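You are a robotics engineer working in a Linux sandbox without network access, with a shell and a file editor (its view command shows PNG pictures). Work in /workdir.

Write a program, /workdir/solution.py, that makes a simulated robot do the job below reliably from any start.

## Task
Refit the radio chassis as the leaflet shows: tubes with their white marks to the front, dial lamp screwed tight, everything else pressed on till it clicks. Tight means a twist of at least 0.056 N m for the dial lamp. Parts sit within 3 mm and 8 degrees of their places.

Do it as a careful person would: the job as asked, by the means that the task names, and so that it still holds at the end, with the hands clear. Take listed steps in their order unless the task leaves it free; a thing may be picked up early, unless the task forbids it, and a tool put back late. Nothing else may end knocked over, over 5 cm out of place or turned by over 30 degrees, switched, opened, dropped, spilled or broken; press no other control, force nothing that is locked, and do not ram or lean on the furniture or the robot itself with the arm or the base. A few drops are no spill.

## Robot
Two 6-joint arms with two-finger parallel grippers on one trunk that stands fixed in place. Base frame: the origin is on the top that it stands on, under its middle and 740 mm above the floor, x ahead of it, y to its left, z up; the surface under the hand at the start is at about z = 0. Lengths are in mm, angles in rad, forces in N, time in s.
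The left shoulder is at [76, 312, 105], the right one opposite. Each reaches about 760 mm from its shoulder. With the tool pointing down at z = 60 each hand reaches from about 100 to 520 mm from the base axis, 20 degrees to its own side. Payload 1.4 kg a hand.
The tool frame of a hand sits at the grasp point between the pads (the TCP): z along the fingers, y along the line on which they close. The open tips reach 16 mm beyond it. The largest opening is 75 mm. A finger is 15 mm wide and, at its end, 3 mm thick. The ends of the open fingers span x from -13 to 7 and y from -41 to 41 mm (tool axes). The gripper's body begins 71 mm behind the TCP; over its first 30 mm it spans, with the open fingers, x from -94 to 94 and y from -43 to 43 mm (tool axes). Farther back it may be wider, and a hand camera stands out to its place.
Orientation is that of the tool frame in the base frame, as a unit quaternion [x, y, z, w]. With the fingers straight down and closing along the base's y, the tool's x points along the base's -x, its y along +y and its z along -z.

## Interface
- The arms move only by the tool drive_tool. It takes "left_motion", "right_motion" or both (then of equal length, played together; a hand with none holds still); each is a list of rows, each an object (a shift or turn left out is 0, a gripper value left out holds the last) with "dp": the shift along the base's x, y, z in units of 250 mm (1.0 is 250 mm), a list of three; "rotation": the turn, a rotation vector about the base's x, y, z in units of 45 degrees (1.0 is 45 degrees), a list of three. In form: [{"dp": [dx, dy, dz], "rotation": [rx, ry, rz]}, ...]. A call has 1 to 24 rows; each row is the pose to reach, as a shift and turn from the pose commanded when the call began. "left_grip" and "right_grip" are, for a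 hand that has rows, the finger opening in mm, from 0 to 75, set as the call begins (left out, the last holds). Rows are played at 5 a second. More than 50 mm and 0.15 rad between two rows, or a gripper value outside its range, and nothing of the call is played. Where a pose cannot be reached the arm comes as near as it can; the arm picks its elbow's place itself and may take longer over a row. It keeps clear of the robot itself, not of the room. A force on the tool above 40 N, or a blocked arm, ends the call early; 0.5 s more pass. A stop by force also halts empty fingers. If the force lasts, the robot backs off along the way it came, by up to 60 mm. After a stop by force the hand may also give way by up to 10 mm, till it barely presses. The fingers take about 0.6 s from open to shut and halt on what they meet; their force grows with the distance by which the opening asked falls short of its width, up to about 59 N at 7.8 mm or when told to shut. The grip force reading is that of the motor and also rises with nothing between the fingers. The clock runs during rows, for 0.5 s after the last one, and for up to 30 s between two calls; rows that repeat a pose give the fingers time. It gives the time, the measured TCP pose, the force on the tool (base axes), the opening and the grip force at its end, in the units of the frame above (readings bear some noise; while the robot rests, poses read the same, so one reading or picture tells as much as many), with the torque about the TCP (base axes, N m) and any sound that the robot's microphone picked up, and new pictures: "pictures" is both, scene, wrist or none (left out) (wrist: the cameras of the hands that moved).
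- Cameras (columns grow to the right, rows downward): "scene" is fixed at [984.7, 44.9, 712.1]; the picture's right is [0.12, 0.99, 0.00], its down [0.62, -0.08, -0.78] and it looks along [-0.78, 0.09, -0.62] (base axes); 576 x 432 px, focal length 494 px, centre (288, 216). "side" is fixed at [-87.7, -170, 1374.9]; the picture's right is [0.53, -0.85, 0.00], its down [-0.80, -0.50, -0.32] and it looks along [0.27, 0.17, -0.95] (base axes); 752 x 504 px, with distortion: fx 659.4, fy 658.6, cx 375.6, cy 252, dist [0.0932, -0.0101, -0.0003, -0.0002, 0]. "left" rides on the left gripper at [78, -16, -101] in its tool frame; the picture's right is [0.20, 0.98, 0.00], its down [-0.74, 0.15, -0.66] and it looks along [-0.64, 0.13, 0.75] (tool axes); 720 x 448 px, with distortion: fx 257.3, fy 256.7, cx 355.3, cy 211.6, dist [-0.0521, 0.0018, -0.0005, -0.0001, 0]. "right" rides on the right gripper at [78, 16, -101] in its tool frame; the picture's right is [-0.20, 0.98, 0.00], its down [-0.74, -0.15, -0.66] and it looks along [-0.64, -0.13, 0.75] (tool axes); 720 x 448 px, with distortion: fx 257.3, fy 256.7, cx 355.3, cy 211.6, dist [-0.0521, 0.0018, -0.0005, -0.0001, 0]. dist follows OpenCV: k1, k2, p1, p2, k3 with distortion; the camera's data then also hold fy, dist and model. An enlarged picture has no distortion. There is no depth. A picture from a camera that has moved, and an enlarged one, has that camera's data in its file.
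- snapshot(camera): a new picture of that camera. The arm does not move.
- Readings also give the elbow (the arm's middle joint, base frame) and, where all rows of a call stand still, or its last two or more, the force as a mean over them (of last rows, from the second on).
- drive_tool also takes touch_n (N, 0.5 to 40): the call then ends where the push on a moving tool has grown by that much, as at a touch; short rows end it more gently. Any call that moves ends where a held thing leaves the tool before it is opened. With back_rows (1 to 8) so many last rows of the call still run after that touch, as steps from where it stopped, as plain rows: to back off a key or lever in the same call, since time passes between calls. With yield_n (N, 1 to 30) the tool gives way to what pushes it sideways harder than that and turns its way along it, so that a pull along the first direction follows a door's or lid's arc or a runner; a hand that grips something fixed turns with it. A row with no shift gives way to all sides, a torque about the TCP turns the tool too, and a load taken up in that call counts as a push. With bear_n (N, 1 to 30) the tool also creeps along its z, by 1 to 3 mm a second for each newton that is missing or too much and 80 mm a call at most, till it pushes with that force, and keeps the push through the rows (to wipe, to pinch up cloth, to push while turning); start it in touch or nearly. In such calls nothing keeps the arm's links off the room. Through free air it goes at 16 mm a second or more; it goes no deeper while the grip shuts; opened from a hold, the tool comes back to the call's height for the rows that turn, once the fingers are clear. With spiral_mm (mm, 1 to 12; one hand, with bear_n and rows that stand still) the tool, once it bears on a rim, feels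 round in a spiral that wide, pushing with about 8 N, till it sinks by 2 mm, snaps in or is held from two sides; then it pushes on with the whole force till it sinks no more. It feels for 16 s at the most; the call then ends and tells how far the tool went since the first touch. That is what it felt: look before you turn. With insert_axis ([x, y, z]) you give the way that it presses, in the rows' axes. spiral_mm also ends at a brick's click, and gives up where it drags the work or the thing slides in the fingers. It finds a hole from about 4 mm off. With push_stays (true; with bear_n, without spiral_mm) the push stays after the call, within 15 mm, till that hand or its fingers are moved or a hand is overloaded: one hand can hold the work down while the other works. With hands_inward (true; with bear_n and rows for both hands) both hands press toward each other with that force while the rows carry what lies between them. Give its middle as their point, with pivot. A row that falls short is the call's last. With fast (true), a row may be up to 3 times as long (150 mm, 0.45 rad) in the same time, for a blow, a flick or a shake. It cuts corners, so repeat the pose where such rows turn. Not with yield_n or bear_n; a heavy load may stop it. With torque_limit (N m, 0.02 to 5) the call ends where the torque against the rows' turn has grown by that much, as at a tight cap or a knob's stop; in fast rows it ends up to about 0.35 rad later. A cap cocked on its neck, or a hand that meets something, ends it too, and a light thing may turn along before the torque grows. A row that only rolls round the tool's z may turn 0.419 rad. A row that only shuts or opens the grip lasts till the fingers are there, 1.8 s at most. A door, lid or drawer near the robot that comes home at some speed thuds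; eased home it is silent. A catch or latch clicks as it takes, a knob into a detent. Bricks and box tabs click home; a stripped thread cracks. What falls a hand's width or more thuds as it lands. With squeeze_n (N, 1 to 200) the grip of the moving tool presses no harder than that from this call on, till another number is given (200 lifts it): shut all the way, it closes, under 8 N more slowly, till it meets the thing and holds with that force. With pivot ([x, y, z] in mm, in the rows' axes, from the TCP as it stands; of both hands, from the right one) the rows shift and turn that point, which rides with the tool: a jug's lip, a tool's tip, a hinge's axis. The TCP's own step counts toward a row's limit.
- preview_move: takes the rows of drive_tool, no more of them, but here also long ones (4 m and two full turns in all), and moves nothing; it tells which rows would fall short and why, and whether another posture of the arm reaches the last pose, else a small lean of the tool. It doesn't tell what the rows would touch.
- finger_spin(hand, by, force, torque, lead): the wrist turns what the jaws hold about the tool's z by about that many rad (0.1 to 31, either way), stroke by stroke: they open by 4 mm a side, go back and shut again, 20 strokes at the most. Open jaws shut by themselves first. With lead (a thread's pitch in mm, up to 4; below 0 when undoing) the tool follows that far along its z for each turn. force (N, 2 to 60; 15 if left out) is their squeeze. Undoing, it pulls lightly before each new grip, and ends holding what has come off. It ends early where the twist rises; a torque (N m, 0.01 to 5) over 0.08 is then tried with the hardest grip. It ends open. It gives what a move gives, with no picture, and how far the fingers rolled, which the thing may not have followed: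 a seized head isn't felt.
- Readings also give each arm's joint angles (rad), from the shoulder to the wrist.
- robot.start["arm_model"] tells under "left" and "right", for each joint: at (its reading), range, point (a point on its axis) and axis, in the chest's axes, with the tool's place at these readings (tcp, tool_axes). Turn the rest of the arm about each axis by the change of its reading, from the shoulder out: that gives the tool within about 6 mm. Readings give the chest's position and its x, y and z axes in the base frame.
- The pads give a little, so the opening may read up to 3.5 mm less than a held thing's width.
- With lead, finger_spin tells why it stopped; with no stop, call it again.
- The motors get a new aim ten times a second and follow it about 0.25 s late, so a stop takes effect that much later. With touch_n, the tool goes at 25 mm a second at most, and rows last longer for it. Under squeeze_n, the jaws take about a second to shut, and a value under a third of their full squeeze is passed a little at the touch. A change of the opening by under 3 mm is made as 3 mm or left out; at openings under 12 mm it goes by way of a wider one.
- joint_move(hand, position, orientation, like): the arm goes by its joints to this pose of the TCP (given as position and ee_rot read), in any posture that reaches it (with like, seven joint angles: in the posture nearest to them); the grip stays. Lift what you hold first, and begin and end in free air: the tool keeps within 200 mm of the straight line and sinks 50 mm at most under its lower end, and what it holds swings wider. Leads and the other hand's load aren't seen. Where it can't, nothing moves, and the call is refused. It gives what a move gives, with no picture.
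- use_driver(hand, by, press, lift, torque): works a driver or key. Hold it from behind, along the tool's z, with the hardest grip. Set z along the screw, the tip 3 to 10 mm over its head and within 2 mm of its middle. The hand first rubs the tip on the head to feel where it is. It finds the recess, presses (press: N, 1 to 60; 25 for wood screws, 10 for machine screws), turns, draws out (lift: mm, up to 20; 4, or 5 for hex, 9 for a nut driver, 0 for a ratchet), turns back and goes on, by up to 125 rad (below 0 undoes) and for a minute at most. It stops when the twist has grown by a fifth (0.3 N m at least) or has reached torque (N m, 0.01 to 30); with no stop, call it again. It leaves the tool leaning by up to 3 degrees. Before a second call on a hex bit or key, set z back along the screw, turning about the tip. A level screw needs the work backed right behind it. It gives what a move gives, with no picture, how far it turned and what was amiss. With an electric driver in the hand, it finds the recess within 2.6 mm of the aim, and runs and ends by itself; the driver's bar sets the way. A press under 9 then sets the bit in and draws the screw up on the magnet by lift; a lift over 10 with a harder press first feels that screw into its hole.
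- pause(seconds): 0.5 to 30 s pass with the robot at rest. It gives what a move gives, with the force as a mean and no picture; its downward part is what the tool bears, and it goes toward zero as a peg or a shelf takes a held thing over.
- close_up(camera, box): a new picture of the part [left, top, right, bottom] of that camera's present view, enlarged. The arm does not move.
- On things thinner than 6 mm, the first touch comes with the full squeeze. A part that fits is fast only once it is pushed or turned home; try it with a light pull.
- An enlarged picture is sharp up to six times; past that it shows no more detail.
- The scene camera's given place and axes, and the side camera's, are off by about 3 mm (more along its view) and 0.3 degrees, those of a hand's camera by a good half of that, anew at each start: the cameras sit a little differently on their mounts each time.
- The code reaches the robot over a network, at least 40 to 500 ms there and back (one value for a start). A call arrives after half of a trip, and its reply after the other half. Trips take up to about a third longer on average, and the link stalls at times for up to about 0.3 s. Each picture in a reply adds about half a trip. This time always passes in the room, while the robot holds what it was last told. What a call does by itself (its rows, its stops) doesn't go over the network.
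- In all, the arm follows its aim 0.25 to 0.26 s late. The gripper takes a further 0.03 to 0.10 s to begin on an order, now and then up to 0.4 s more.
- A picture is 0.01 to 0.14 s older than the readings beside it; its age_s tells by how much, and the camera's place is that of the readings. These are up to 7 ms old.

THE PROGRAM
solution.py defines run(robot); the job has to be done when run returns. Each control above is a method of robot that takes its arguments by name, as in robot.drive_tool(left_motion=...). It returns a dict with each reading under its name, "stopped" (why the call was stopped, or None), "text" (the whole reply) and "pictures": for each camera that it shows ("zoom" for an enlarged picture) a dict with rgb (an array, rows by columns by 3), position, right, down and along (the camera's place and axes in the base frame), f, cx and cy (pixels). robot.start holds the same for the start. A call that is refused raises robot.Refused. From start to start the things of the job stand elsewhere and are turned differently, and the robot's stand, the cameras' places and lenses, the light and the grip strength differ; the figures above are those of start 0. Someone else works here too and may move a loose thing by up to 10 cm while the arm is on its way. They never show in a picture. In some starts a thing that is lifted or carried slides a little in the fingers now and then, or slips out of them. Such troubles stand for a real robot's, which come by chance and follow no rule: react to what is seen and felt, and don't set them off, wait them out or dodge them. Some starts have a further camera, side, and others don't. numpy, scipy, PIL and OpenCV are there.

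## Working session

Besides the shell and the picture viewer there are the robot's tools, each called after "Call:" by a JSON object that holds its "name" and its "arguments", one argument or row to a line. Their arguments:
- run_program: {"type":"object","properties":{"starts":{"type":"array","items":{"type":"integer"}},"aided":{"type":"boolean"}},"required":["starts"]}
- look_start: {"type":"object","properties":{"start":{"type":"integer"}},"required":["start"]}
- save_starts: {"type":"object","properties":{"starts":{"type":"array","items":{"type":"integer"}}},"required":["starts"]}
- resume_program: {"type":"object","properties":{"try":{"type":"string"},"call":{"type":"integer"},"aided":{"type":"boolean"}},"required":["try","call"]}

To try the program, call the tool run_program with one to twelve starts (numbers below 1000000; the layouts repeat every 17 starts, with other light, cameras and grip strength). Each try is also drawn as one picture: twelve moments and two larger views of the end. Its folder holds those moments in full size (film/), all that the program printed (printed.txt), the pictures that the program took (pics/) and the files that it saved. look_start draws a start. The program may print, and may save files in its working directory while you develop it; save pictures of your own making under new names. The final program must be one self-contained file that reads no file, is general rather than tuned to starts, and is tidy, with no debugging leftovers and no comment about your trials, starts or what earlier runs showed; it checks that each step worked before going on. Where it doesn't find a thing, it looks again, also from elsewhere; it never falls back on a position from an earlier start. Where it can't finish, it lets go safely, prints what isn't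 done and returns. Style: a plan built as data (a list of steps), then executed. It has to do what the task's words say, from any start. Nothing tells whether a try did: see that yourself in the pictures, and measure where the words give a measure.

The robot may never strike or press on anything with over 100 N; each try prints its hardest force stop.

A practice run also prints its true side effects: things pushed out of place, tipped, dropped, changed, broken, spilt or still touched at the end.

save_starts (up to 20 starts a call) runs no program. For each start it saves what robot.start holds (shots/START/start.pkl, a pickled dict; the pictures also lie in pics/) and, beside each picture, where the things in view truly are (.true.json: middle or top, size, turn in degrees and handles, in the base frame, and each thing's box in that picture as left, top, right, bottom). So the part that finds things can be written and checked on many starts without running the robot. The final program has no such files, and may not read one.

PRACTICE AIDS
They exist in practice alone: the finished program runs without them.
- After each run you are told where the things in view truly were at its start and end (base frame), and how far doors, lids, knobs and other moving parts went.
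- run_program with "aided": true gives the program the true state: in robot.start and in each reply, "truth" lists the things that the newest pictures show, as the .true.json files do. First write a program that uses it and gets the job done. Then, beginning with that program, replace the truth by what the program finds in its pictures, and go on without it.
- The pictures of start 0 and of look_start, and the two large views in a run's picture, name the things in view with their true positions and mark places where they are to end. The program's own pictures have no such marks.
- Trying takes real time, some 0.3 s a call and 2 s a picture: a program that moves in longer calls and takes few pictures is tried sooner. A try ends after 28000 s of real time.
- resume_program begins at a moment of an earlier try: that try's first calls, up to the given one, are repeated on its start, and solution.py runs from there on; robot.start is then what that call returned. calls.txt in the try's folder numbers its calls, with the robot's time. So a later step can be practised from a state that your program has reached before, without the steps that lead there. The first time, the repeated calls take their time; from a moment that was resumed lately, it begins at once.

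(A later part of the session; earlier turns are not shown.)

```bash
cd /workdir; ls; wc -l src/*.py; cat solution.py; cat dev4.py
```

```text
__pycache__
a.txt
b.txt
build.py
cal.pkl
col.pkl
core.py
cracksol.py
dev.py
dev2.py
dev3.py
dev4.py
devsol.py
devsol_last.py
ed.py
fn.sh
lab.py
mont.py
near.pkl
pics
refine.py
runs
sfit.pkl
shots
solution.py
src
src_ctx4
src_ctx5a
src_ctx6a
src_ctx7a
src_ctx8a
src_ctx9a
start0
t1.py
t10.py
t11.py
t12.py
t13.py
t2.py
t20.py
t21.py
t22.py
t3.py
t30.py
t31.py
t32.py
t32.txt
t33.py
t34.py
t35.py
t36.py
t37.py
t38.py
t39.py
t4.py
t40.py
t41.py
t42.py
t43.py
t44.py
t45.py
t46.py
t47.py
t48.py
t49.py
t5.py
t50.py
t51.py
t52.py
t53.py
t54.py
t55.py
t56.py
t57.py
t58.py
t59.py
t6.py
t60.py
t61.py
t62.py
t63.py
t64.py
t65.py
t66.py
t67.py
t68.py
t7.py
t70.py
t71.py
t72.py
t73.py
t74.py
t75.py
t76.py
t77.py
t78.py
t79.py
t8.py
t80.py
t81.py
t82.py
t83.py
t84.py
t85.py
t86.py
t87.py
t88.py
t9.py
takes.pkl
truth.py
v
vis.py
worlds
zfit.pkl
    16 src/00_head.py
    93 src/10_geometry.py
   143 src/20_shapes.py
   136 src/25_things.py
   180 src/30_vision.py
   195 src/40_arm.py
   211 src/50_motion.py
    99 src/60_world.py
   201 src/62_search.py
    33 src/63_locate.py
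   224 src/65_plan.py
   107 src/70_sight.py
   119 src/75_scout.py
   293 src/80_job.py
    50 src/90_plan.py
  2100 total
import sys,os; os.environ['OMP_NUM_THREADS']=os.environ['OPENBLAS_NUM_THREADS']='1'; sys.path.insert(0,'/workdir')
from dev4 import *
run=logged()
"logging wrapper around the real program"
from dev3 import entries,review,reworld,draw,crop,mont,start_no,describe,kind_of,truth_world,layout_truth,load_start,FakeRobot,flat_pose,mkworld
from core import *
import core,sys,os,time,pickle,traceback
cv2.setNumThreads(1)
np.set_printoptions(precision=1,suppress=True,linewidth=200)
G=type('G',(),{})(); G.n=0; G.log=[]; G.truth={}; G.f=None; G.t0=time.time(); G.on=False; G.limit=2300; G.crack=()
class DevStop(BaseException): pass
def patch(cls,name):
    def deco(f):
        old=getattr(cls,name); setattr(cls,name,lambda *a,**k: f(old,*a,**k)); return f
    return deco
def dd(a,b):
    d=difference(a,b); return '%s %s'%(d[:3].round(1),(d[3:]/DEG).round(1))
def tr(part):
    T=[t for t in G.f.link.readings.get('truth',[]) if part.kind in t['name']]
    if not T: return 'T-'
    t=min(T,key=lambda t:norm(np.array(t['centre'])-part.middle))
    c=[x for x in G.f.link.readings['truth'] if 'chassis' in x['name']]
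    if c: G.chassis=np.array(c[0]['centre'][:2])
    off=np.r_[getattr(G,'chassis',origin(G.f.world.chassis.pose)[:2])-origin(G.f.world.chassis.pose)[:2],0]
    return 'T%s z%.0f tilt %s yaw %s'%((np.array(t['centre'])-off-part.middle).round(),t['centre'][2],t['tilt'],t['yaw']+90)
def P(*a): print('%4d %4.0f'%(G.n,G.f.link.readings['clock'] if G.f else 0),*a)
def ps(p): return '%s@%s lean %.0f'%(p.kind,p.middle.round(),lean(p.pose)/DEG)
def install():
    @patch(Fitter,'__init__')
    def _(old,s,robot): old(s,robot); G.f=s
    @patch(Link,'call')
    def _(old,s,control,**k):
        if s.readings['clock']>G.limit: raise DevStop('dev time limit')
        r=old(s,control,**k); G.n+=1
        extra=[l for l in r['text'].split('\n') if l.strip() and not any(l.startswith(p) for p in('left_','right_','chest','clock','taken','3.0','left joints','right joints','stops so far'))]
        if extra: P('   [%s]'%control,' | '.join(extra)[:400])
        G.log.append(dict(n=G.n,control=control,args=k,state={x:v for x,v in r.items() if x not in('pictures','arm_model','text')}))
        return r
    oldsucc=core.succeeds
    def succ(fitter,step):
        def action(*a):
            try: return step.action(*a)
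            except Setback: raise
            except Exception: print('UNEXPECTED'); traceback.print_exc(file=sys.stdout); raise
        return oldsucc(fitter,step._replace(action=action))
    core.succeeds=succ
    @patch(Eyes,'place')
    def _(old,s,*a): G.fit=old(s,*a); return G.fit
    @patch(Eyes,'look')
    def _(old,s,arm):
        before=arm.tool; v=old(s,arm); w=s.world; v.n=G.n
        c=register([v],[w.chassis],[*w.bodies(),arm.robot],origin(v.pose),certainty(.3,.3,.3,.001,.001,.001),(1,.8))
        P('  look',arm.side[0],'q%.2f n%d ch q%.2f n%d'%(G.fit.quality,G.fit.count,c.quality,c.count),dd(before,arm.tool))
        pic=s.link.readings['pictures'][arm.side]
        e=dict(n=G.n,side=arm.side,pic={**pic,'rgb':cv2.imencode('.png',pic['rgb'])[1]},pose=v.pose,tool=arm.tool,opening=arm.opening,parts=[(p.kind,p.pose.copy()) for p in w.parts],fitted=[p.fitted for p in w.parts],load=w.parts.index(arm.load) if arm.load else None,q=arm.q,aim=arm.aim,chassis=w.chassis.pose,board=w.board.pose,leaflet=w.leaflet.pose,truth=s.link.readings.get('truth'),quality=G.fit.quality)
        with open('views.pkl','ab') as f: pickle.dump(e,f)
        return v
    oldreg=core.register
    def reg(*a,**k): G.last=oldreg(*a,**k); return G.last
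    core.register=reg
    @patch(Eyes,'refit')
    def _(old,s,part,*a):
        b=part.pose.copy(); r=old(s,part,*a); P('      fit',part.kind,'q%.2f n%d'%(G.last.quality,G.last.count),dd(b,part.pose),tr(part)); return r
    @patch(Eyes,'better_grasp')
    def _(old,s,arm,rival=None):
        g=arm.grasp; r=old(s,arm,rival)
        if r is not None: P('      SLID' if rival is not None else '      slid?',dd(inverse(g),inverse(r)),tr(arm.load))
        return r
    @patch(Eyes,'recalibrate')
    def _(old,s,views):
        b=s.world.board.pose; old(s,views); P('recal',dd(b,s.world.board.pose),'chassis in board',dd(np.eye(4),inverse(s.world.board.pose)@s.world.chassis.pose))
    @patch(Search,'find')
    def _(old,s,kind,count):
        n=len(s.world.parts); t=time.process_time(); r=old(s,kind,count)
        for p in s.world.parts[n:]: P('  found',ps(p),tr(p),'%.0fs'%(time.process_time()-t))
        if r: P('  MISSING',kind,r,'%.0fs'%(time.process_time()-t))
        return r
    @patch(Search,'judge')
    def _(old,s,*a): r=old(s,*a); G.scores.append(round(float(r[0]),2)); return r
    G.scores=[]
    @patch(Search,'again')
    def _(old,s,part):
        b=part.pose; G.scores=[]; r=old(s,part); P('  again',r,G.scores,ps(part),'turned %.0f'%(np.arccos(min(1,b[:3,2]@part.pose[:3,2]))/DEG),tr(part)); return r
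    @patch(Search,'confirms')
    def _(old,s,part):
        r=old(s,part)
        if not r or (G.last.count>=30 and G.last.quality<.5): P('  confirms',r,'q%.2f n%d'%(G.last.quality,G.last.count),ps(part),tr(part))
        return r
    oldmark=core.read_mark
    def mark(v,p,b): a,s=oldmark(v,p,b); P('  mark %.1f sure %.2f'%(wrap(heading(p.pose)+a)/DEG,s),tr(p)); return a,s
    core.read_mark=mark
    @patch(Fitter,'plan')
    def _(old,s,part,seat,due=True):
        t=time.process_time(); c=old(s,part,seat,due); P('  plan',ps(part),'insp' if part.inspected else '',describe(c,part) if c.goal is not None else 'RESCUE %s cost %.1f'%(c.arm and c.arm.side,c.cost),'%.1fs'%(time.process_time()-t)); return c
    for name in('fit','tighten','survey','recover','withdraw','put_away','take','deliver','secure','doubt'):
        if hasattr(Fitter,name):
            def w(old,s,*a,name=name): P(name.upper(),*[x for x in a if isinstance(x,(str,tuple)) and not isinstance(x,Carry)],'real %.0f cpu %.0f'%(time.time()-G.t0,time.process_time())); return old(s,*a)
            patch(Fitter,name)(w)
    @patch(Fitter,'hover')
    def _(old,s,arm,goal,h,tol): G.goal=goal; old(s,arm,goal,h,tol); P('    hover',h,dd(goal,arm.load.pose),'miss %.1f'%G.miss,tr(arm.load))
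    @patch(Arm,'align')
    def _(old,s,*a): G.miss=old(s,*a); return G.miss
    oldre=core.replan_carry
    def re(arms,world,carry):
        c=oldre(arms,world,carry)
        if carry.goal is None or np.abs(c.goal-carry.goal).max()>1e-6: P('    replanned',origin(c.goal).round(),'lean %.0f'%(lean(c.goal)/DEG),c.final)
        return c
    core.replan_carry=re
    @patch(Arm,'press')
    def _(old,s,tool,force):
        r=old(s,tool,force); P('    press',force,dd(G.goal,s.load.pose),'F',s.read('ft_force'),'w',s.opening,tr(s.load)); return r
    @patch(Fitter,'stroke')
    def _(old,s,part,*a):
        G.stroke=(part,*a); r=old(s,part,*a); P('    stroke',' '.join('%.2f'%x for x in r),tr(part)); return r
    @patch(Arm,'grip')
    def _(old,s,o,*a,**k):
        r=old(s,o,*a,**k); P('    grip',round(o),'->',s.opening,k.get('squeeze_n','')); return r
def dropping(robot):
    "dev scenario: a few fits, each with one drop"
    rg=np.random.default_rng(start_no()); f=Fitter(robot); todo=G.drops[start_no()]; G.pending=None
    @patch(Fitter,'has_slid')
    def _(old,s,arm):
        if G.pending and s.carry.final:
            mode,G.pending=G.pending,None
            if mode:
                a=rg.uniform(0,6.28); T=shift(mode*np.cos(a),mode*np.sin(a),15 if mode>1 else 0)@arm.tool
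                try: s.arms.travel(arm,arm.solve(T)[0])
                except Setback: pass
            P('DROP',mode,ps(arm.load)); arm.grip(arm.opening+8,rows=5); arm.grip(0,rows=3)
            if arm.empty: raise Setback('dropped')
        return old(s,arm)
    core.succeeds(f,PLAN[0]); core.ATTEMPTS=4; res=[]
    for kind,i,mode in todo:
        G.pending=mode; ok=core.succeeds(f,Step('%s %s'%(kind,mode),Fitter.fit,(kind,PLACES[kind][i]))); res.append('%s/%s:%s'%(kind,mode,ok)); P('RESULT',res[-1])
        if not ok: core.succeeds(f,CLOSING[0])
    print(*res)
def logged(f=None):
    def run(robot):
        out=sys.stdout; sys.stdout=open('log.txt','w',buffering=1); install()
        try: (f or core.run)(robot)
        except (Exception,DevStop): traceback.print_exc(file=sys.stdout)
        finally:
            pickle.dump(G.log,open('log.pkl','wb')); print('real %.0f cpu %.0f'%(time.time()-G.t0,time.process_time())); sys.stdout=out
            L=open('log.txt').read().split('\n'); print(sum('Setback in' in l for l in L),'setbacks |',L[-3][:150],'|',L[-2])
    return run
```

```bash
cd /workdir; cat build.py; cat fn.sh; cat t76.py
```

```text
import glob,sys
parts=[open(f).read().strip('\n') for f in sorted(glob.glob('/workdir/src/*.py'))]
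txt='\n\n\n'.join(parts)+'\n'
open('/workdir/core.py','w').write(txt)
if len(sys.argv)>1: open('/workdir/solution.py','w').write(txt)
f () 
{ 
    grep -vE "^ *[0-9]+ +[0-9]+ +(look)" runs/022_start$1/log.txt | awk -v a=$2 -v b=$3 '/^ *[0-9]+ +[0-9]+ /{n=$1} n>=a && n<=b' | grep -vE "${4:-zzzz}" | cut -c1-${5:-170}
}
"summary of a batch: big errors at hover, repeated attempts, odd texts"
import sys,glob,re,numpy as np
for run in sorted(glob.glob('runs/%s_*'%sys.argv[1])):
    L=open(run+'/log.txt').read().split('\n'); out=[]; kind=None; n=0
    for l in L:
        m=re.search(r'fit (\w+) q',l)
        if m: kind=m.group(1)
        if 'DELIVER' in l: n=0
        if ' hover ' in l:
            m=re.search(r'T\[(.*?)\]',l)
            if m:
                d=np.array(m.group(1).split(),float)
                if np.abs(d).max()>2.5: out.append('%s:%s%s'%(l.split()[0],kind,d.astype(int).tolist()))
        if re.search(r' press (6|2) ',l):
            n+=1
            if n>1: out.append('%s:RETRY%d-%s'%(l.split()[0],n,kind))
        if 'Setback in' in l: out.append('<%s>'%l.split("': ")[1][:60])
        if 'leant' in l or 'SLID' in l or 'DOUBT' in l or 'Traceback' in l or 'pop' in l or 'crack' in l or 'thud' in l: out.append('{%s}'%' '.join(l.split()[:8]))
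    t=[l.split()[1] for l in L if re.match(r' *\d+ +\d+ ',l)][-1]
    print(run[5:],'t',t,'carries',sum('TAKE' in l for l in L),L[-3][:40],'|',' '.join(out)[:int(sys.argv[2]) if len(sys.argv)>2 else 500])
```

```bash
cd /workdir; cat src/00_head.py src/25_things.py src/60_world.py src/62_search.py
```

```text
"""Refit the radio chassis: dial lamp, five tubes, two coil covers, two shields, three knobs.

Lengths are in mm, angles in rad, forces in N.  Poses are 4 x 4 matrices in the base frame.
"""
from collections import namedtuple
from contextlib import suppress
from copy import copy
from functools import lru_cache
from itertools import product

import cv2
import numpy as np
from scipy import ndimage
from scipy.spatial.transform import Rotation

DEG = np.pi / 180
# ---------------------------------------------------------------- the radio and its parts
# The frames of the board and the chassis: x to the back, y to the left, z up from the table.

LEAFLET_SLOPE = 0.45
FELT, PLATE, RACK = 9.0, 49.0, 22.0  # heights of the board, the chassis and the tube racks
SOCKETS = {"black": [(-24, 140), (58, -98)], "small": [(-8, -125), (58, 12)], "large": [(58, 72)]}
LAMP_HOLDER = (-12, 85)
COILS = [(58, -44), (58, -152)]
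SHAFTS = [(-70, 65), (-70, -5), (-70, -75)]
PLACES = {"lamp": [LAMP_HOLDER], **SOCKETS, "cover": COILS, "shield": SOCKETS["small"], "knob": SHAFTS}
RACK_HOLES = {"lamp": [(-75, 280)], "black": [(0, 305), (0, 370)],
              "small": [(75, 240), (75, 305)], "large": [(75, 370)]}
BOARD_LABEL = stack(*grid((-122, -103), (-55, 55)), FELT)


def chassis_shape():
    shape = Shape().block((-95, -180, FELT), (95, 180, PLATE - 0.3), top=False)
    shape.rectangle((-93.2, -178.3), (93.2, 178.3), PLATE, step=8)
    for kind, places in SOCKETS.items():
        foot = [] if kind == "small" else [(16.3, PLATE, OUT, OUT)]
        for at in places:
            shape.lathe([(16.3, PLATE), (16.3, 54), (16.3, 60)],
                        [(16.3, 60, OUT, UP), (4.4, 60.5, UP, UP)] + foot, [(54, 60)], at)
    shape.lathe([(7.2, PLATE), (7.2, 53), (7.2, 67)],
                [(4.7, 67, UP, UP), (11.2, PLATE, OUT, UP)], [(53, 67)], LAMP_HOLDER)
    for at in COILS:
        shape.lathe([(15.6, PLATE), (15.6, 55.8), (5.5, 55.8), (5.5, 68), (10.4, 68), (10.4, 74), (5.5, 74),
                     (5.5, 83), (10.4, 83), (10.4, 89), (5.5, 89), (5.5, 99)],
                    [(15.6, PLATE, OUT, OUT), (15.6, 55.8, OUT, UP), (10.4, 89, OUT, UP), (5.5, 99, OUT, UP)],
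                    at=at)
    for at in SHAFTS:
        shape.lathe([(5.7, PLATE), (5.7, 53), (5.7, 65), (2.9, 65), (2.9, 74)],
                    [(5.7, 65, OUT, UP), (2.9, 74, OUT, UP)], [(53, 74)], at)
    shape.block((-26.2, -55.4, PLATE), (14.4, 45.3, 79.1), step=4)  # dial
    shape.block((29, 115.2, PLATE), (87.5, 173.8, 94), top=False, foot=True)  # transformer
    return shape.block((35, 121, 93), (82, 168, 105), top=False)


def board_shape():
    shape = Shape().block((-130, -420, 0), (130, 420, FELT), top=False)
    shape.rectangle((-130, -420), (130, 420), 8, step=10)
    for x in (-124, 124):  # the felt's long edges
        shape.line((x, -416, 8.6), (x, 416, 8.6), step=10)
    shape.block((-95, 260, 8.6), (-55, 300, 24.7), foot=True)
    shape.block((-25, 275, 8.6), (25, 400, RACK), foot=True)
    return shape.block((50, 210, 8.6), (100, 400, RACK), foot=True)


def leaflet_shape():
    """The leaflet on its stand, from the middle of its lower front edge."""
    shape = Shape().block((0, -210, 0), (193, 210, 265), top=False, slope=LEAFLET_SLOPE)
    top, face = 265 * LEAFLET_SLOPE, unit(np.array([-1, 0, LEAFLET_SLOPE]))
    shape.line((0, -210, 0), (0, 210, 0), (face, face), 12).line((top, -210, 265), (top, 210, 265), step=12)
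    for y in (-210, 210):
        shape.line((0, y, 0), (top, y, 265), (face, -face), 12)
    return shape


@lru_cache(None)
def robot_shape(side):
    """What an arm has to keep clear of: the mast, both feet and the other arm at rest."""
    shape = Shape().lathe([(52, 0), (52, 45), (25, 50), (25, 900)])
    for y in (300, -300):
        shape.lathe([(45, 0), (45, 60), (52, 70), (52, 150)], at=(60, y))
        shape.block((20, y - 100, 0), (100, y + 100, 35), top=False)
    shape.lathe([(45, 150), (45, 300), (70, 330), (70, 900)], at=(60, -300 * side))
    return shape.lathe([(55, 200), (55, 900)], at=(10, -225 * side))


PINS = [(4, 0), (9.5, 2), (9.5, 11.5)]
GLASS_BASE = PINS + [(15.7, 11.5), (16.1, 33), (14.5, 33)]
GLASS_RINGS = [(15.9, 11.5, OUT, DOWN), (16.1, 32.5, OUT, UP)]

# A part's z axis runs from the end that goes onto the chassis to its top.
PART_SHAPES = {
    "lamp": Shape().lathe(
        [(2, 0), (4.7, 2), (4.7, 12), (6.4, 12), (7.9, 17), (8.5, 23), (8.3, 29), (6.9, 34), (4.5, 38.5), (2, 41)],
        [(6.4, 12, OUT, DOWN)], [(2, 41)], step=2),
    "black": Shape().lathe(
        PINS + [(15.9, 11.5), (16, 19.3), (14.4, 23.3), (12.5, 25.6), (12.5, 61), (10.6, 64.3)],
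        [(15.8, 11.5, OUT, DOWN), (16.1, 19.3, OUT, UP), (10.6, 64.3, 30 * DEG, UP)], [(11, 20), (25, 65)]),
    "small": Shape().lathe(
        GLASS_BASE + [(14.5, 70), (13.5, 75.6), (11, 79.8), (6.5, 82.3), (0.5, 83)], GLASS_RINGS, [(11, 83)]),
    "large": Shape().lathe(
        GLASS_BASE + [(15.2, 38), (22, 62), (23, 70), (22.2, 77), (16, 89), (14.6, 93), (14.5, 101), (12.8, 105.5),
                      (8, 109), (0.5, 110)], GLASS_RINGS, [(11, 110)]),
    "cover": Shape().lathe(
        [(18.1, 0), (18.1, 2.5), (17.5, 4), (17.5, 57), (14.8, 61.2), (2.5, 62)],
        [(18, 0.2, OUT, DOWN), (16.7, 0, DOWN, DOWN), (17.3, 57.8, *BEHIND), (14.8, 61.2, 30 * DEG, UP)], [(0, 61.2)]),
    "shield": Shape().lathe(
        [(19.7, 0), (19.7, 81.5), (17.3, 87.3), (10.7, 89)],
        [(19.6, 0.2, OUT, DOWN), (17.3, 87.3, 15 * DEG, UP), (10.7, 89, UP, UP)], [(0, 88)]),
    "knob": Shape().lathe(
        [(15.4, 0), (15.6, 3), (13.4, 5), (13.1, 16.6), (11.1, 19.7), (0.5, 20.5)],
        [(15.3, 0.2, OUT, DOWN), (15.6, 3, OUT, 45 * DEG), (13.4, 5, OUT, OUT), (11.1, 19.7, 30 * DEG, UP)],
        [(0, 19.7)], step=2.5),
}

# holds: the height on the part's axis that is gripped, how far beyond the TCP it lies, the width there.
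# barrels: the width and the range of heights of each straight piece by which it can be lifted at all.
# gates: the heights at which its lower end meets something to go over or into; seat: where that end rests.
# push: the force that makes it click home; showing: the least score in a picture at a new and at a known place.
# shades: two rings (radius, height) and how the second one's tone differs from the first's; they tell its ends apart.
# mark: the (radius, height) of points on its white mark, which is on its -x side.
Kind = namedtuple("Kind", "name count colour holds barrels gates seat push showing shades mark", defaults=((), ()))
GLASS_MARK = [(16.5, z) for z in (14, 16, 25, 27, 29, 31)]
OPAQUE, CLEAR = (0.76, 0.68), (0.62, 0.43)
LIGHTER, LESS_YELLOW = (0, 0, 1), (0, -0.5, 0)
KINDS = {
    "cover": Kind("coil cover", 2, "copper", [(42, 4, 35), (50, 6, 35)], [(35, 9, 53)], (99, 56), 49, 24, OPAQUE,
                  shades=[((11, -0.7), (18.3, 9), LIGHTER)]),
    "shield": Kind("tube shield", 2, "silver", [(58, 3, 39.5), (72, 5, 39.5)], [(39.5, 8, 78)], (132, 82, 60), 49, 24,
                   OPAQUE, shades=[((20, 64), (20, 54), LIGHTER), ((20, 72), (20, 81), LIGHTER)]),
    "large": Kind("large glass tube", 1, "brown", [(70, 0, 46), (97, 8, 29)], [(46, 66, 74), (32, 15, 28)], (60.5,),
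                  49, 20, CLEAR, mark=GLASS_MARK),
    "small": Kind("small glass tube", 2, "brown", [(54, 0, 29), (62, 2, 29)], [(29, 38, 70), (32, 15, 32)], (60.5,),
                  49, 20, CLEAR, mark=GLASS_MARK),
    "black": Kind("black tube", 2, "black", [(48, 0, 25), (54, 4, 25)], [(25, 28, 59)], (60.5,), 49, 20, OPAQUE,
                  mark=[(16.4, 15), (16.4, 17), (12.8, 28), (12.8, 30), (12.8, 32), (12.8, 34)]),
    "knob": Kind("knob", 3, "cream", [(11, 6, 26), (11, 10, 26)], [(26.5, 8, 15)], (74,), 65, 12, OPAQUE),
    "lamp": Kind("dial lamp", 1, "white", [(25, 6, 17), (25, 11, 17)], [(17, 21, 29), (9.5, 3, 8)], (67,), 55.2, 2,
                 (0.66, 0.5), shades=[((5.2, 7), (8.9, 24), LESS_YELLOW), ((5.2, 7), (5.2, 46), LESS_YELLOW)]),
}

# The mean and the spread of each colour's redness, yellowness and lightness.
COLOURS = {
    "table": ((-0.06, 0.26, 4.7), (0.035, 0.05, 0.3)),
    "felt": ((0.26, 0.10, 4.65), (0.035, 0.04, 0.3)),
    "wood": ((0.27, 0.24, 5.15), (0.07, 0.07, 0.2)),
    "copper": ((0.66, -0.01, 4.4), (0.11, 0.10, 0.45)),
    "silver": ((0.09, 0.05, 4.95), (0.06, 0.055, 0.42)),
    "cream": ((0.06, 0.15, 5.35), (0.08, 0.075, 0.25)),
    "white": ((0.05, 0.07, 5.3), (0.07, 0.07, 0.22)),
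    "brown": ((0.45, 0.0, 3.9), (0.10, 0.15, 0.4)),
    "black": ((0.12, 0.03, 3.9), (0.09, 0.08, 0.35)),
}
# ---------------------------------------------------------------- what is known of the table


class Part(Body):
    def __init__(self, kind, pose):
        super().__init__(PART_SHAPES[kind], pose)
        self.kind, self.spec = kind, KINDS[kind]
        self.views = []  # recent pictures of it where it is now
        self.inspected, self.inspections = False, 0  # whether and how often it has just been seen from close by
        self.keyed = False  # its pose also tells where its mark is
        self.fitted = False

    @property
    def middle(self):
        return apply(self.pose, np.array([0, 0, self.shape.high[2] / 2]))

    def share_within(self, bodies, distance):
        """How much of its side lies within this distance of the bodies."""
        return np.mean(distance_to(bodies, apply(self.pose, self.shape.skin(6)), 2) < distance)


class World:
    def __init__(self):
        not_found_yet = shift(x=5000)
        self.board, self.chassis, self.leaflet = (
            Body(shape(), not_found_yet) for shape in (board_shape, chassis_shape, leaflet_shape))
        self.robot = [Body(robot_shape(side), np.eye(4)) for side in SIDES.values()]
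        self.radio, self.parts = [self.board, self.chassis], []
        self.failed_tools = []  # arms and poses of their tools that have not worked

    @property
    def fixtures(self):
        return [self.board, self.chassis, self.leaflet]

    def bodies(self, without=None):
        return self.fixtures + [part for part in self.parts if part is not without]

    def loose(self, kind=None):
        return [part for part in self.parts if not part.fitted and kind in (None, part.kind)]

    def missing(self, kind):
        return KINDS[kind].count - sum(part.kind == kind for part in self.parts)

    def seat(self, kind, place):
        return self.chassis.pose @ shift(*place, KINDS[kind].seat)

    def mistrust(self, arm, tools):
        """A cost for the poses of an arm's tool that are like ones that have not worked."""
        misses = [difference(tool, tools) for other, tool in self.failed_tools if other is arm]
        return sum(3.0 * (norm(miss[:, :3]) < 30) * (norm(miss[:, 3:]) < 25 * DEG) for miss in misses)

    def may_roll_off(self, part):
        """Whether a part lies on its side with its middle at or beyond the edge of what bears it."""
        (x, y, z), a = part.middle, spread(0, 2 * np.pi, 0.8)
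        lowest = self.floor(x + 8 * np.cos(a), y + 8 * np.sin(a)).min()
        return lean(part.pose) > 45 * DEG and z - part.shape.high[0] > lowest + 3

    def floor(self, x, y):
        """The height of the table or of the fixture on it."""
        points = stack(x, y, 110)
        for _ in range(12):
            points[..., 2] -= distance_to(self.fixtures, points)
        return points[..., 2]

    def freedom(self, part, slack):
        """How closely the place where a part rests ties its pose, as an information matrix."""
        if lean(part.pose) < 6 * DEG:
            x, y, z = apply(part.pose, part.shape.skin(8)).T
            floor = self.floor(x, y)
            if np.ptp(floor) < 1 or floor.min() > z.min() + 5:
                return certainty(slack, slack, 0.3, 0.004, 0.004, 0.001)
        return certainty(slack, slack, 0.5 * slack, *[0.04 * slack] * 3)

    def free_spots(self, part, radius, apart):
        """Points of the table or the felt with a level and empty circle around them, the nearest first."""
        x, y = grid(np.arange(130, 500, 20), np.arange(-500, 600, 20))
        a = spread(0, 2 * np.pi, 0.8)
        around = self.floor(x[:, None] + radius * np.cos(a), y[:, None] + radius * np.sin(a))
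        spots = stack(x, y, around.mean(1))
        free = distance_to(self.bodies(part), spots + (0, 0, radius + 5)) > radius + 4
        free &= (np.ptp(around, axis=1) < 1) & (spots[:, 2] < FELT + 1) & (np.hypot(x - 60, np.abs(y) - 300) > 170)
        chosen = np.zeros((0, 3))
        for spot in sorted(spots[free], key=lambda spot: norm(spot - (300, 0.7 * part.middle[1], 0))):
            if (norm(chosen - spot) > apart).all():
                chosen = np.vstack([chosen, spot])
        return chosen

    def upright_rests(self, part):
        if part.kind in RACK_HOLES:
            holes = [self.board.pose @ shift(*at, 12) for at in RACK_HOLES[part.kind]]
            others = [other for other in self.parts if other is not part]
            return [hole for hole in holes if distance_to(others, origin(hole) + (0, 0, 25)) > 15]
        return list(shift(*self.free_spots(part, 30, 50).T))

    def lying_rests(self, part):
        radius, length = part.shape.high[[0, 2]]
        return [shift(*spot + (0, 0, radius)) @ turn("z", yaw) @ turn("y", 90 * DEG) @ shift(z=-length / 2)
                for spot in self.free_spots(part, min(length / 2 + 15, 52), 75)[:12]
                for yaw in spread(0, 2 * np.pi, 45 * DEG)]
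# ---------------------------------------------------------------- finding parts in pictures

CELL = 5.0
TABLE_X, TABLE_Y = np.arange(10, 720, CELL), np.arange(-640, 740, CELL)
AROUND = spread(0, 2 * np.pi, 3 * DEG)


def colour_shares(tones, colour):
    """How likely the tones are of this colour, and how likely of the table, the felt or the wood."""
    def likelihood(name):
        mean, deviation = COLOURS[name]
        return np.exp(-0.5 * norm((tones - mean) / deviation) ** 2) / np.prod(deviation)

    own, plain = likelihood(colour), sum(likelihood(name) for name in ("table", "felt", "wood"))
    return own / (own + plain + 10), plain / (own + plain + 10)


def on_ring(part, radius, height, angles):
    points = stack(radius * np.cos(angles), radius * np.sin(angles), height)
    return apply(part.pose, points.reshape(-1, 3)).reshape(points.shape)


def colour_contrast(views, part, bodies):
    """How much more of the part's colour lies inside its outline than just outside."""
    inside, outside = [np.zeros(10)], [np.zeros(10)]
    skin = apply(part.pose, part.shape.skin(4))
    for view in views:
        corners = skin[cv2.convexHull(np.float32(view.project(skin)), returnPoints=False)[:, 0]]
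        spokes = np.linspace(corners, np.roll(corners, 1, 0), 3, endpoint=False).reshape(-1, 3) - part.middle
        for found, spoke in ((inside, 0.3 * spokes), (inside, 0.8 * spokes), (outside, spokes + 3.5 * unit(spokes))):
            points = part.middle + spoke
            found.append(colour_shares(view.tones(points[view.sees(points, bodies)]), part.spec.colour)[0])
    return np.concatenate(inside).mean() - np.concatenate(outside).mean()


def shade_contrast(views, part, bodies):
    """How well the part's tones bear out that its ends are the right way round."""
    found = [np.zeros(30)]
    for view in views:
        for *pair, change in part.spec.shades:
            points = np.array([on_ring(part, *ring, AROUND) for ring in pair])
            sight = unit(origin(view.pose) - points[1])
            facing = (sight * unit(points[1] - on_ring(part, 0, pair[1][1], AROUND))).sum(1) > 0.5
            seen = facing & view.sees(points[0], [part, *bodies]) & view.sees(points[1], bodies)
            found.append(np.diff(view.tones(points)[:, seen] @ change, axis=0)[0])
    return np.concatenate(found).mean()


def read_mark(views, part, bodies):
    """By what angle a tube's white mark is off its -x side, and how sure that is."""
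    angles, flank = np.arange(-180, 180) * DEG, 11
    radius, height = np.array(part.spec.mark).T[..., None]
    total, weight = np.zeros(len(angles)), np.zeros(len(angles))
    for view in views:
        fit = register([view], [part], bodies, part.middle, certainty(1, 1, 0.3, 0.003, 0.003, 0.001), (1.5, 1, 0.8))
        points = on_ring(Body(part.shape, fit.move @ part.pose), radius, height, angles + np.pi)
        eye = origin(inverse(part.pose) @ view.pose)
        frontal = np.maximum(np.cos(angles + np.pi - np.arctan2(eye[1], eye[0])) - 0.55, 0) / 0.45
        sharp = view.focal[0] / norm(eye) * min(1, 2 * norm(eye[:2]) / norm(eye))
        light = ndimage.uniform_filter1d(view.tones(points)[..., 2], 7, mode="wrap")
        ridge = light - (np.roll(light, flank, 1) + np.roll(light, -flank, 1)) / 2
        seen = view.sees(points.reshape(-1, 3), bodies).reshape(light.shape) * frontal * sharp ** 2
        total, weight = total + (seen * ridge).mean(0), weight + seen.mean(0)
    score = total / (weight + 0.1)
    near = (score.argmax() + np.arange(-6, 7)) % len(angles)
    peak = np.maximum(score[near] - 0.6 * score.max(), 1e-9)
    return wrap(angles[near[6]] + peak @ np.arange(-6, 7) * DEG / peak.sum()), total[near[6]] * (score.max() > 0.3)


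class Search:
    """Looks for loose parts all over the table: colours suggest places, outlines decide."""

    def __init__(self, world, views):
        views = [copy(view).hide([apply(world.board.pose, BOARD_LABEL)], 2) for view in views]
        self.world, self.views = world, views
        x, y = grid(TABLE_X, TABLE_Y)
        self.floor = stack(x, y, world.floor(x, y))
        self.cells = self.floor + (0, 0, 14)
        self.weights, self.tones = np.zeros((len(views), len(x))), np.zeros((len(views), len(x), 3))
        usual = np.where(self.floor[:, 2:] < 1, COLOURS["table"][0], COLOURS["felt"][0])
        for view, weight, tones in zip(views, self.weights, self.tones):
            away = norm(self.cells - origin(view.pose))
            seen = (away < 560) & (self.floor[:, 2] < PLATE + 2)
            seen[seen] = view.sees(self.cells[seen], world.bodies() + world.robot)
            plain = seen & (self.floor[:, 2] < FELT + 1)
            if plain.sum() > 300:
                cast = view.cast + np.median(view.tones(self.cells[plain]) - usual[plain], 0)
                view.cast = cast.clip((-0.1, -0.1, -0.5), (0.1, 0.1, 0.5))
            weight[seen], tones[seen] = (300 / np.maximum(away[seen], 180)) ** 3, view.tones(self.cells[seen])

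    def votes(self, colour, radius):
        """How well each cell suits the middle of a patch of this colour with plain surroundings."""
        def blurred(values, width):
            return ndimage.gaussian_filter(values.reshape(len(TABLE_X), -1), width / CELL).ravel()

        free = distance_to(self.world.bodies() + self.world.robot, self.cells, 6) > 5
        weights = free * (self.floor[:, 2] < FELT + 1) * self.weights / (self.weights.sum(0) + 0.1)
        own, plain = ((share * weights).sum(0) for share in colour_shares(self.tones, colour))
        surround = blurred(plain, 2.5 * radius) / (blurred(weights.sum(0), 2.5 * radius) + 0.02)
        return blurred(own, 0.5 * radius) * np.clip(3 * surround - 0.9, 0, 1)

    def best_views(self, point):
        weights = self.weights[:, norm(self.cells[:, :2] - point[:2]) < 25].mean(1)
        return [self.views[i] for i in np.argsort(-weights)[:4] if weights[i] > 0.2 * weights.max()]

    def judge(self, kind, pose):
        """Fit a part to the pictures from this pose on, and score the result."""
        part, others = Part(kind, pose), self.world.bodies() + self.world.robot
        part.views = self.best_views(part.middle)
        fit = register(part.views, [part], others, part.middle, self.world.freedom(part, 4), (4, 2.5, 1.5, 1))
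        part.pose, support = fit.move @ pose, fit.quality * fit.count / (fit.count + 6)
        if support < 0.4:
            return 0, part
        colour, shade = colour_contrast(part.views, part, others), shade_contrast(part.views, part, others)
        return support + 0.4 * colour + 0.5 * np.clip(shade, -0.2, 0.2) + 0.08 * min(part.pose[2, 2], 0), part

    def in_racks(self, kind, count):
        holes = [self.world.board.pose @ shift(*at, 12) for at in RACK_HOLES.get(kind, [])]
        found = [self.judge(kind, hole) for hole in holes if distance_to(self.world.parts, origin(hole) + (0, 0, 25)) > 5]
        return [(score, part) for score, part in found if score > np.mean(part.spec.showing)]

    def around(self, kind, cells):
        """The best fit of the part with its middle over one of these cells."""
        shape, views = PART_SHAPES[kind], self.best_views(self.cells[cells].mean(0))
        tilts = (0, 90, 180) if np.ptp(self.floor[cells, 2]) < 2 else (0, 28, 90, 180)
        turns = np.vstack([turn("z", spread(0, 2 * np.pi, 14 / (1 + shape.high[2] * np.sin(tilt)))) @ turn("y", tilt)
                           for tilt in np.array(tilts) * DEG]) @ shift(z=-shape.high[2] / 2)
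        turns = shift(z=-apply(turns, shape.skin(4))[..., 2].min(1)) @ turns
        poses = (shift(*self.floor[cells].T)[:, None] @ turns).reshape(-1, 4, 4)
        totals, counts = sum((np.array(edge_scores(view, shape, poses, 2, 2)) for view in views), np.zeros((2, 1)))
        scores, found = totals / (counts + 10 * len(views) + 1) + np.zeros(len(poses)), []
        for _ in range(4):
            best = poses[scores.argmax()]
            found.append(self.judge(kind, best))
            scores[poses[:, :3, 2] @ best[:3, 2] > np.cos(25 * DEG)] = -np.inf
        _, part = max(found, key=lambda candidate: candidate[0])
        if lean(part.pose) > 45 * DEG:
            found.append(self.judge(kind, part.pose @ shift(z=2 * shape.belly) @ turn("x", np.pi)))
        return max(found, key=lambda candidate: candidate[0])

    def on_table(self, kind, count):
        radius, _, length = PART_SHAPES[kind].high
        votes, found = self.votes(KINDS[kind].colour, radius), []
        for _ in range(count + 3):
            if votes.max() < 0.2:
                break
            away = norm(self.cells[:, :2] - self.cells[votes.argmax(), :2])
            score, part = self.around(kind, np.flatnonzero((away < length / 2 + 6) & (votes > 0.4 * votes.max())))
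            votes[away < radius + 5] = 0
            if score > part.spec.showing[0]:
                votes[distance_to([part], self.cells, 11) < 10] = 0
                found.append((score, part))
        return found

    def on_chassis(self, kind, count):
        """A part that has slipped out of the fingers may stand loosely on a place, or lie between the places."""
        world, spec = self.world, KINDS[kind]
        cells = np.flatnonzero((distance_to([world.chassis], self.floor, 2) < 1) & (np.abs(self.floor[:, 2] - 54) < 8))
        found = [self.around(kind, strip) for strip in np.array_split(cells[self.cells[cells, 1].argsort()], 6)]
        found = [(score, part) for score, part in found if part.share_within(world.bodies(), -1.5) < 0.03]
        found += [self.judge(kind, shift(z=height) @ world.seat(kind, place))
                  for place in PLACES[kind] for height in np.linspace(2, spec.gates[-1] - spec.seat, 3)]
        return [(score, part) for score, part in found if score > np.mean(spec.showing)]

    def find(self, kind, count):
        """Add up to so many parts of this kind to the world; tell how many are still missing."""
        for candidates in (self.in_racks, self.on_table, self.on_chassis):
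            for _, part in sorted(candidates(kind, count) if count else [], key=lambda found: -found[0]):
                if count and part.share_within(self.world.parts, 0.5) < 0.25:
                    self.world.parts.append(part)
                    count -= 1
        return count

    def again(self, part):
        """Find a known part anew close to where it was; tell whether it is there."""
        self.world.parts.remove(part)
        cells = np.flatnonzero(norm(self.cells[:, :2] - part.middle[:2]) < 13)
        (kept, same), (score, other) = self.judge(part.kind, part.pose), self.around(part.kind, cells)
        self.world.parts.append(part)
        if kept + 0.05 > score:
            score, part.pose = kept, same.pose
        else:
            part.pose, part.keyed = other.pose, False
        return score > part.spec.showing[1]

    def confirms(self, part):
        """False if the views show a part's place well and the part is not in it."""
        views = [view for view in self.views if norm(origin(view.pose) - part.middle) < 380]
        fit = register(views, [part], self.world.bodies(part) + self.world.robot, part.middle,
                       self.world.freedom(part, 3), (3, 2, 1.5, 1))
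        return fit.quality > 0.35 or fit.count < 30

    def worth_a_look(self, kinds, near, tried):
        """A point where a missing part's colour shows, or else one that the views have not shown well."""
        lack = (self.floor[:, 2] < PLATE + 2) / (1 + (2 * self.weights.sum(0)) ** 2)
        lack = ndimage.gaussian_filter(lack.reshape(len(TABLE_X), -1), 45 / CELL, mode="constant").ravel()
        appeal = 0.6 * lack / (1 + norm(self.cells[:, :2] - near[:2]) / 200)
        appeal += np.max([self.votes(KINDS[kind].colour, PART_SHAPES[kind].high[0]) for kind in kinds], 0)
        for point in tried:
            appeal *= 1 - 0.75 * np.exp(-(norm(self.cells - point) / 70) ** 2)
        return self.cells[appeal.argmax()]
```

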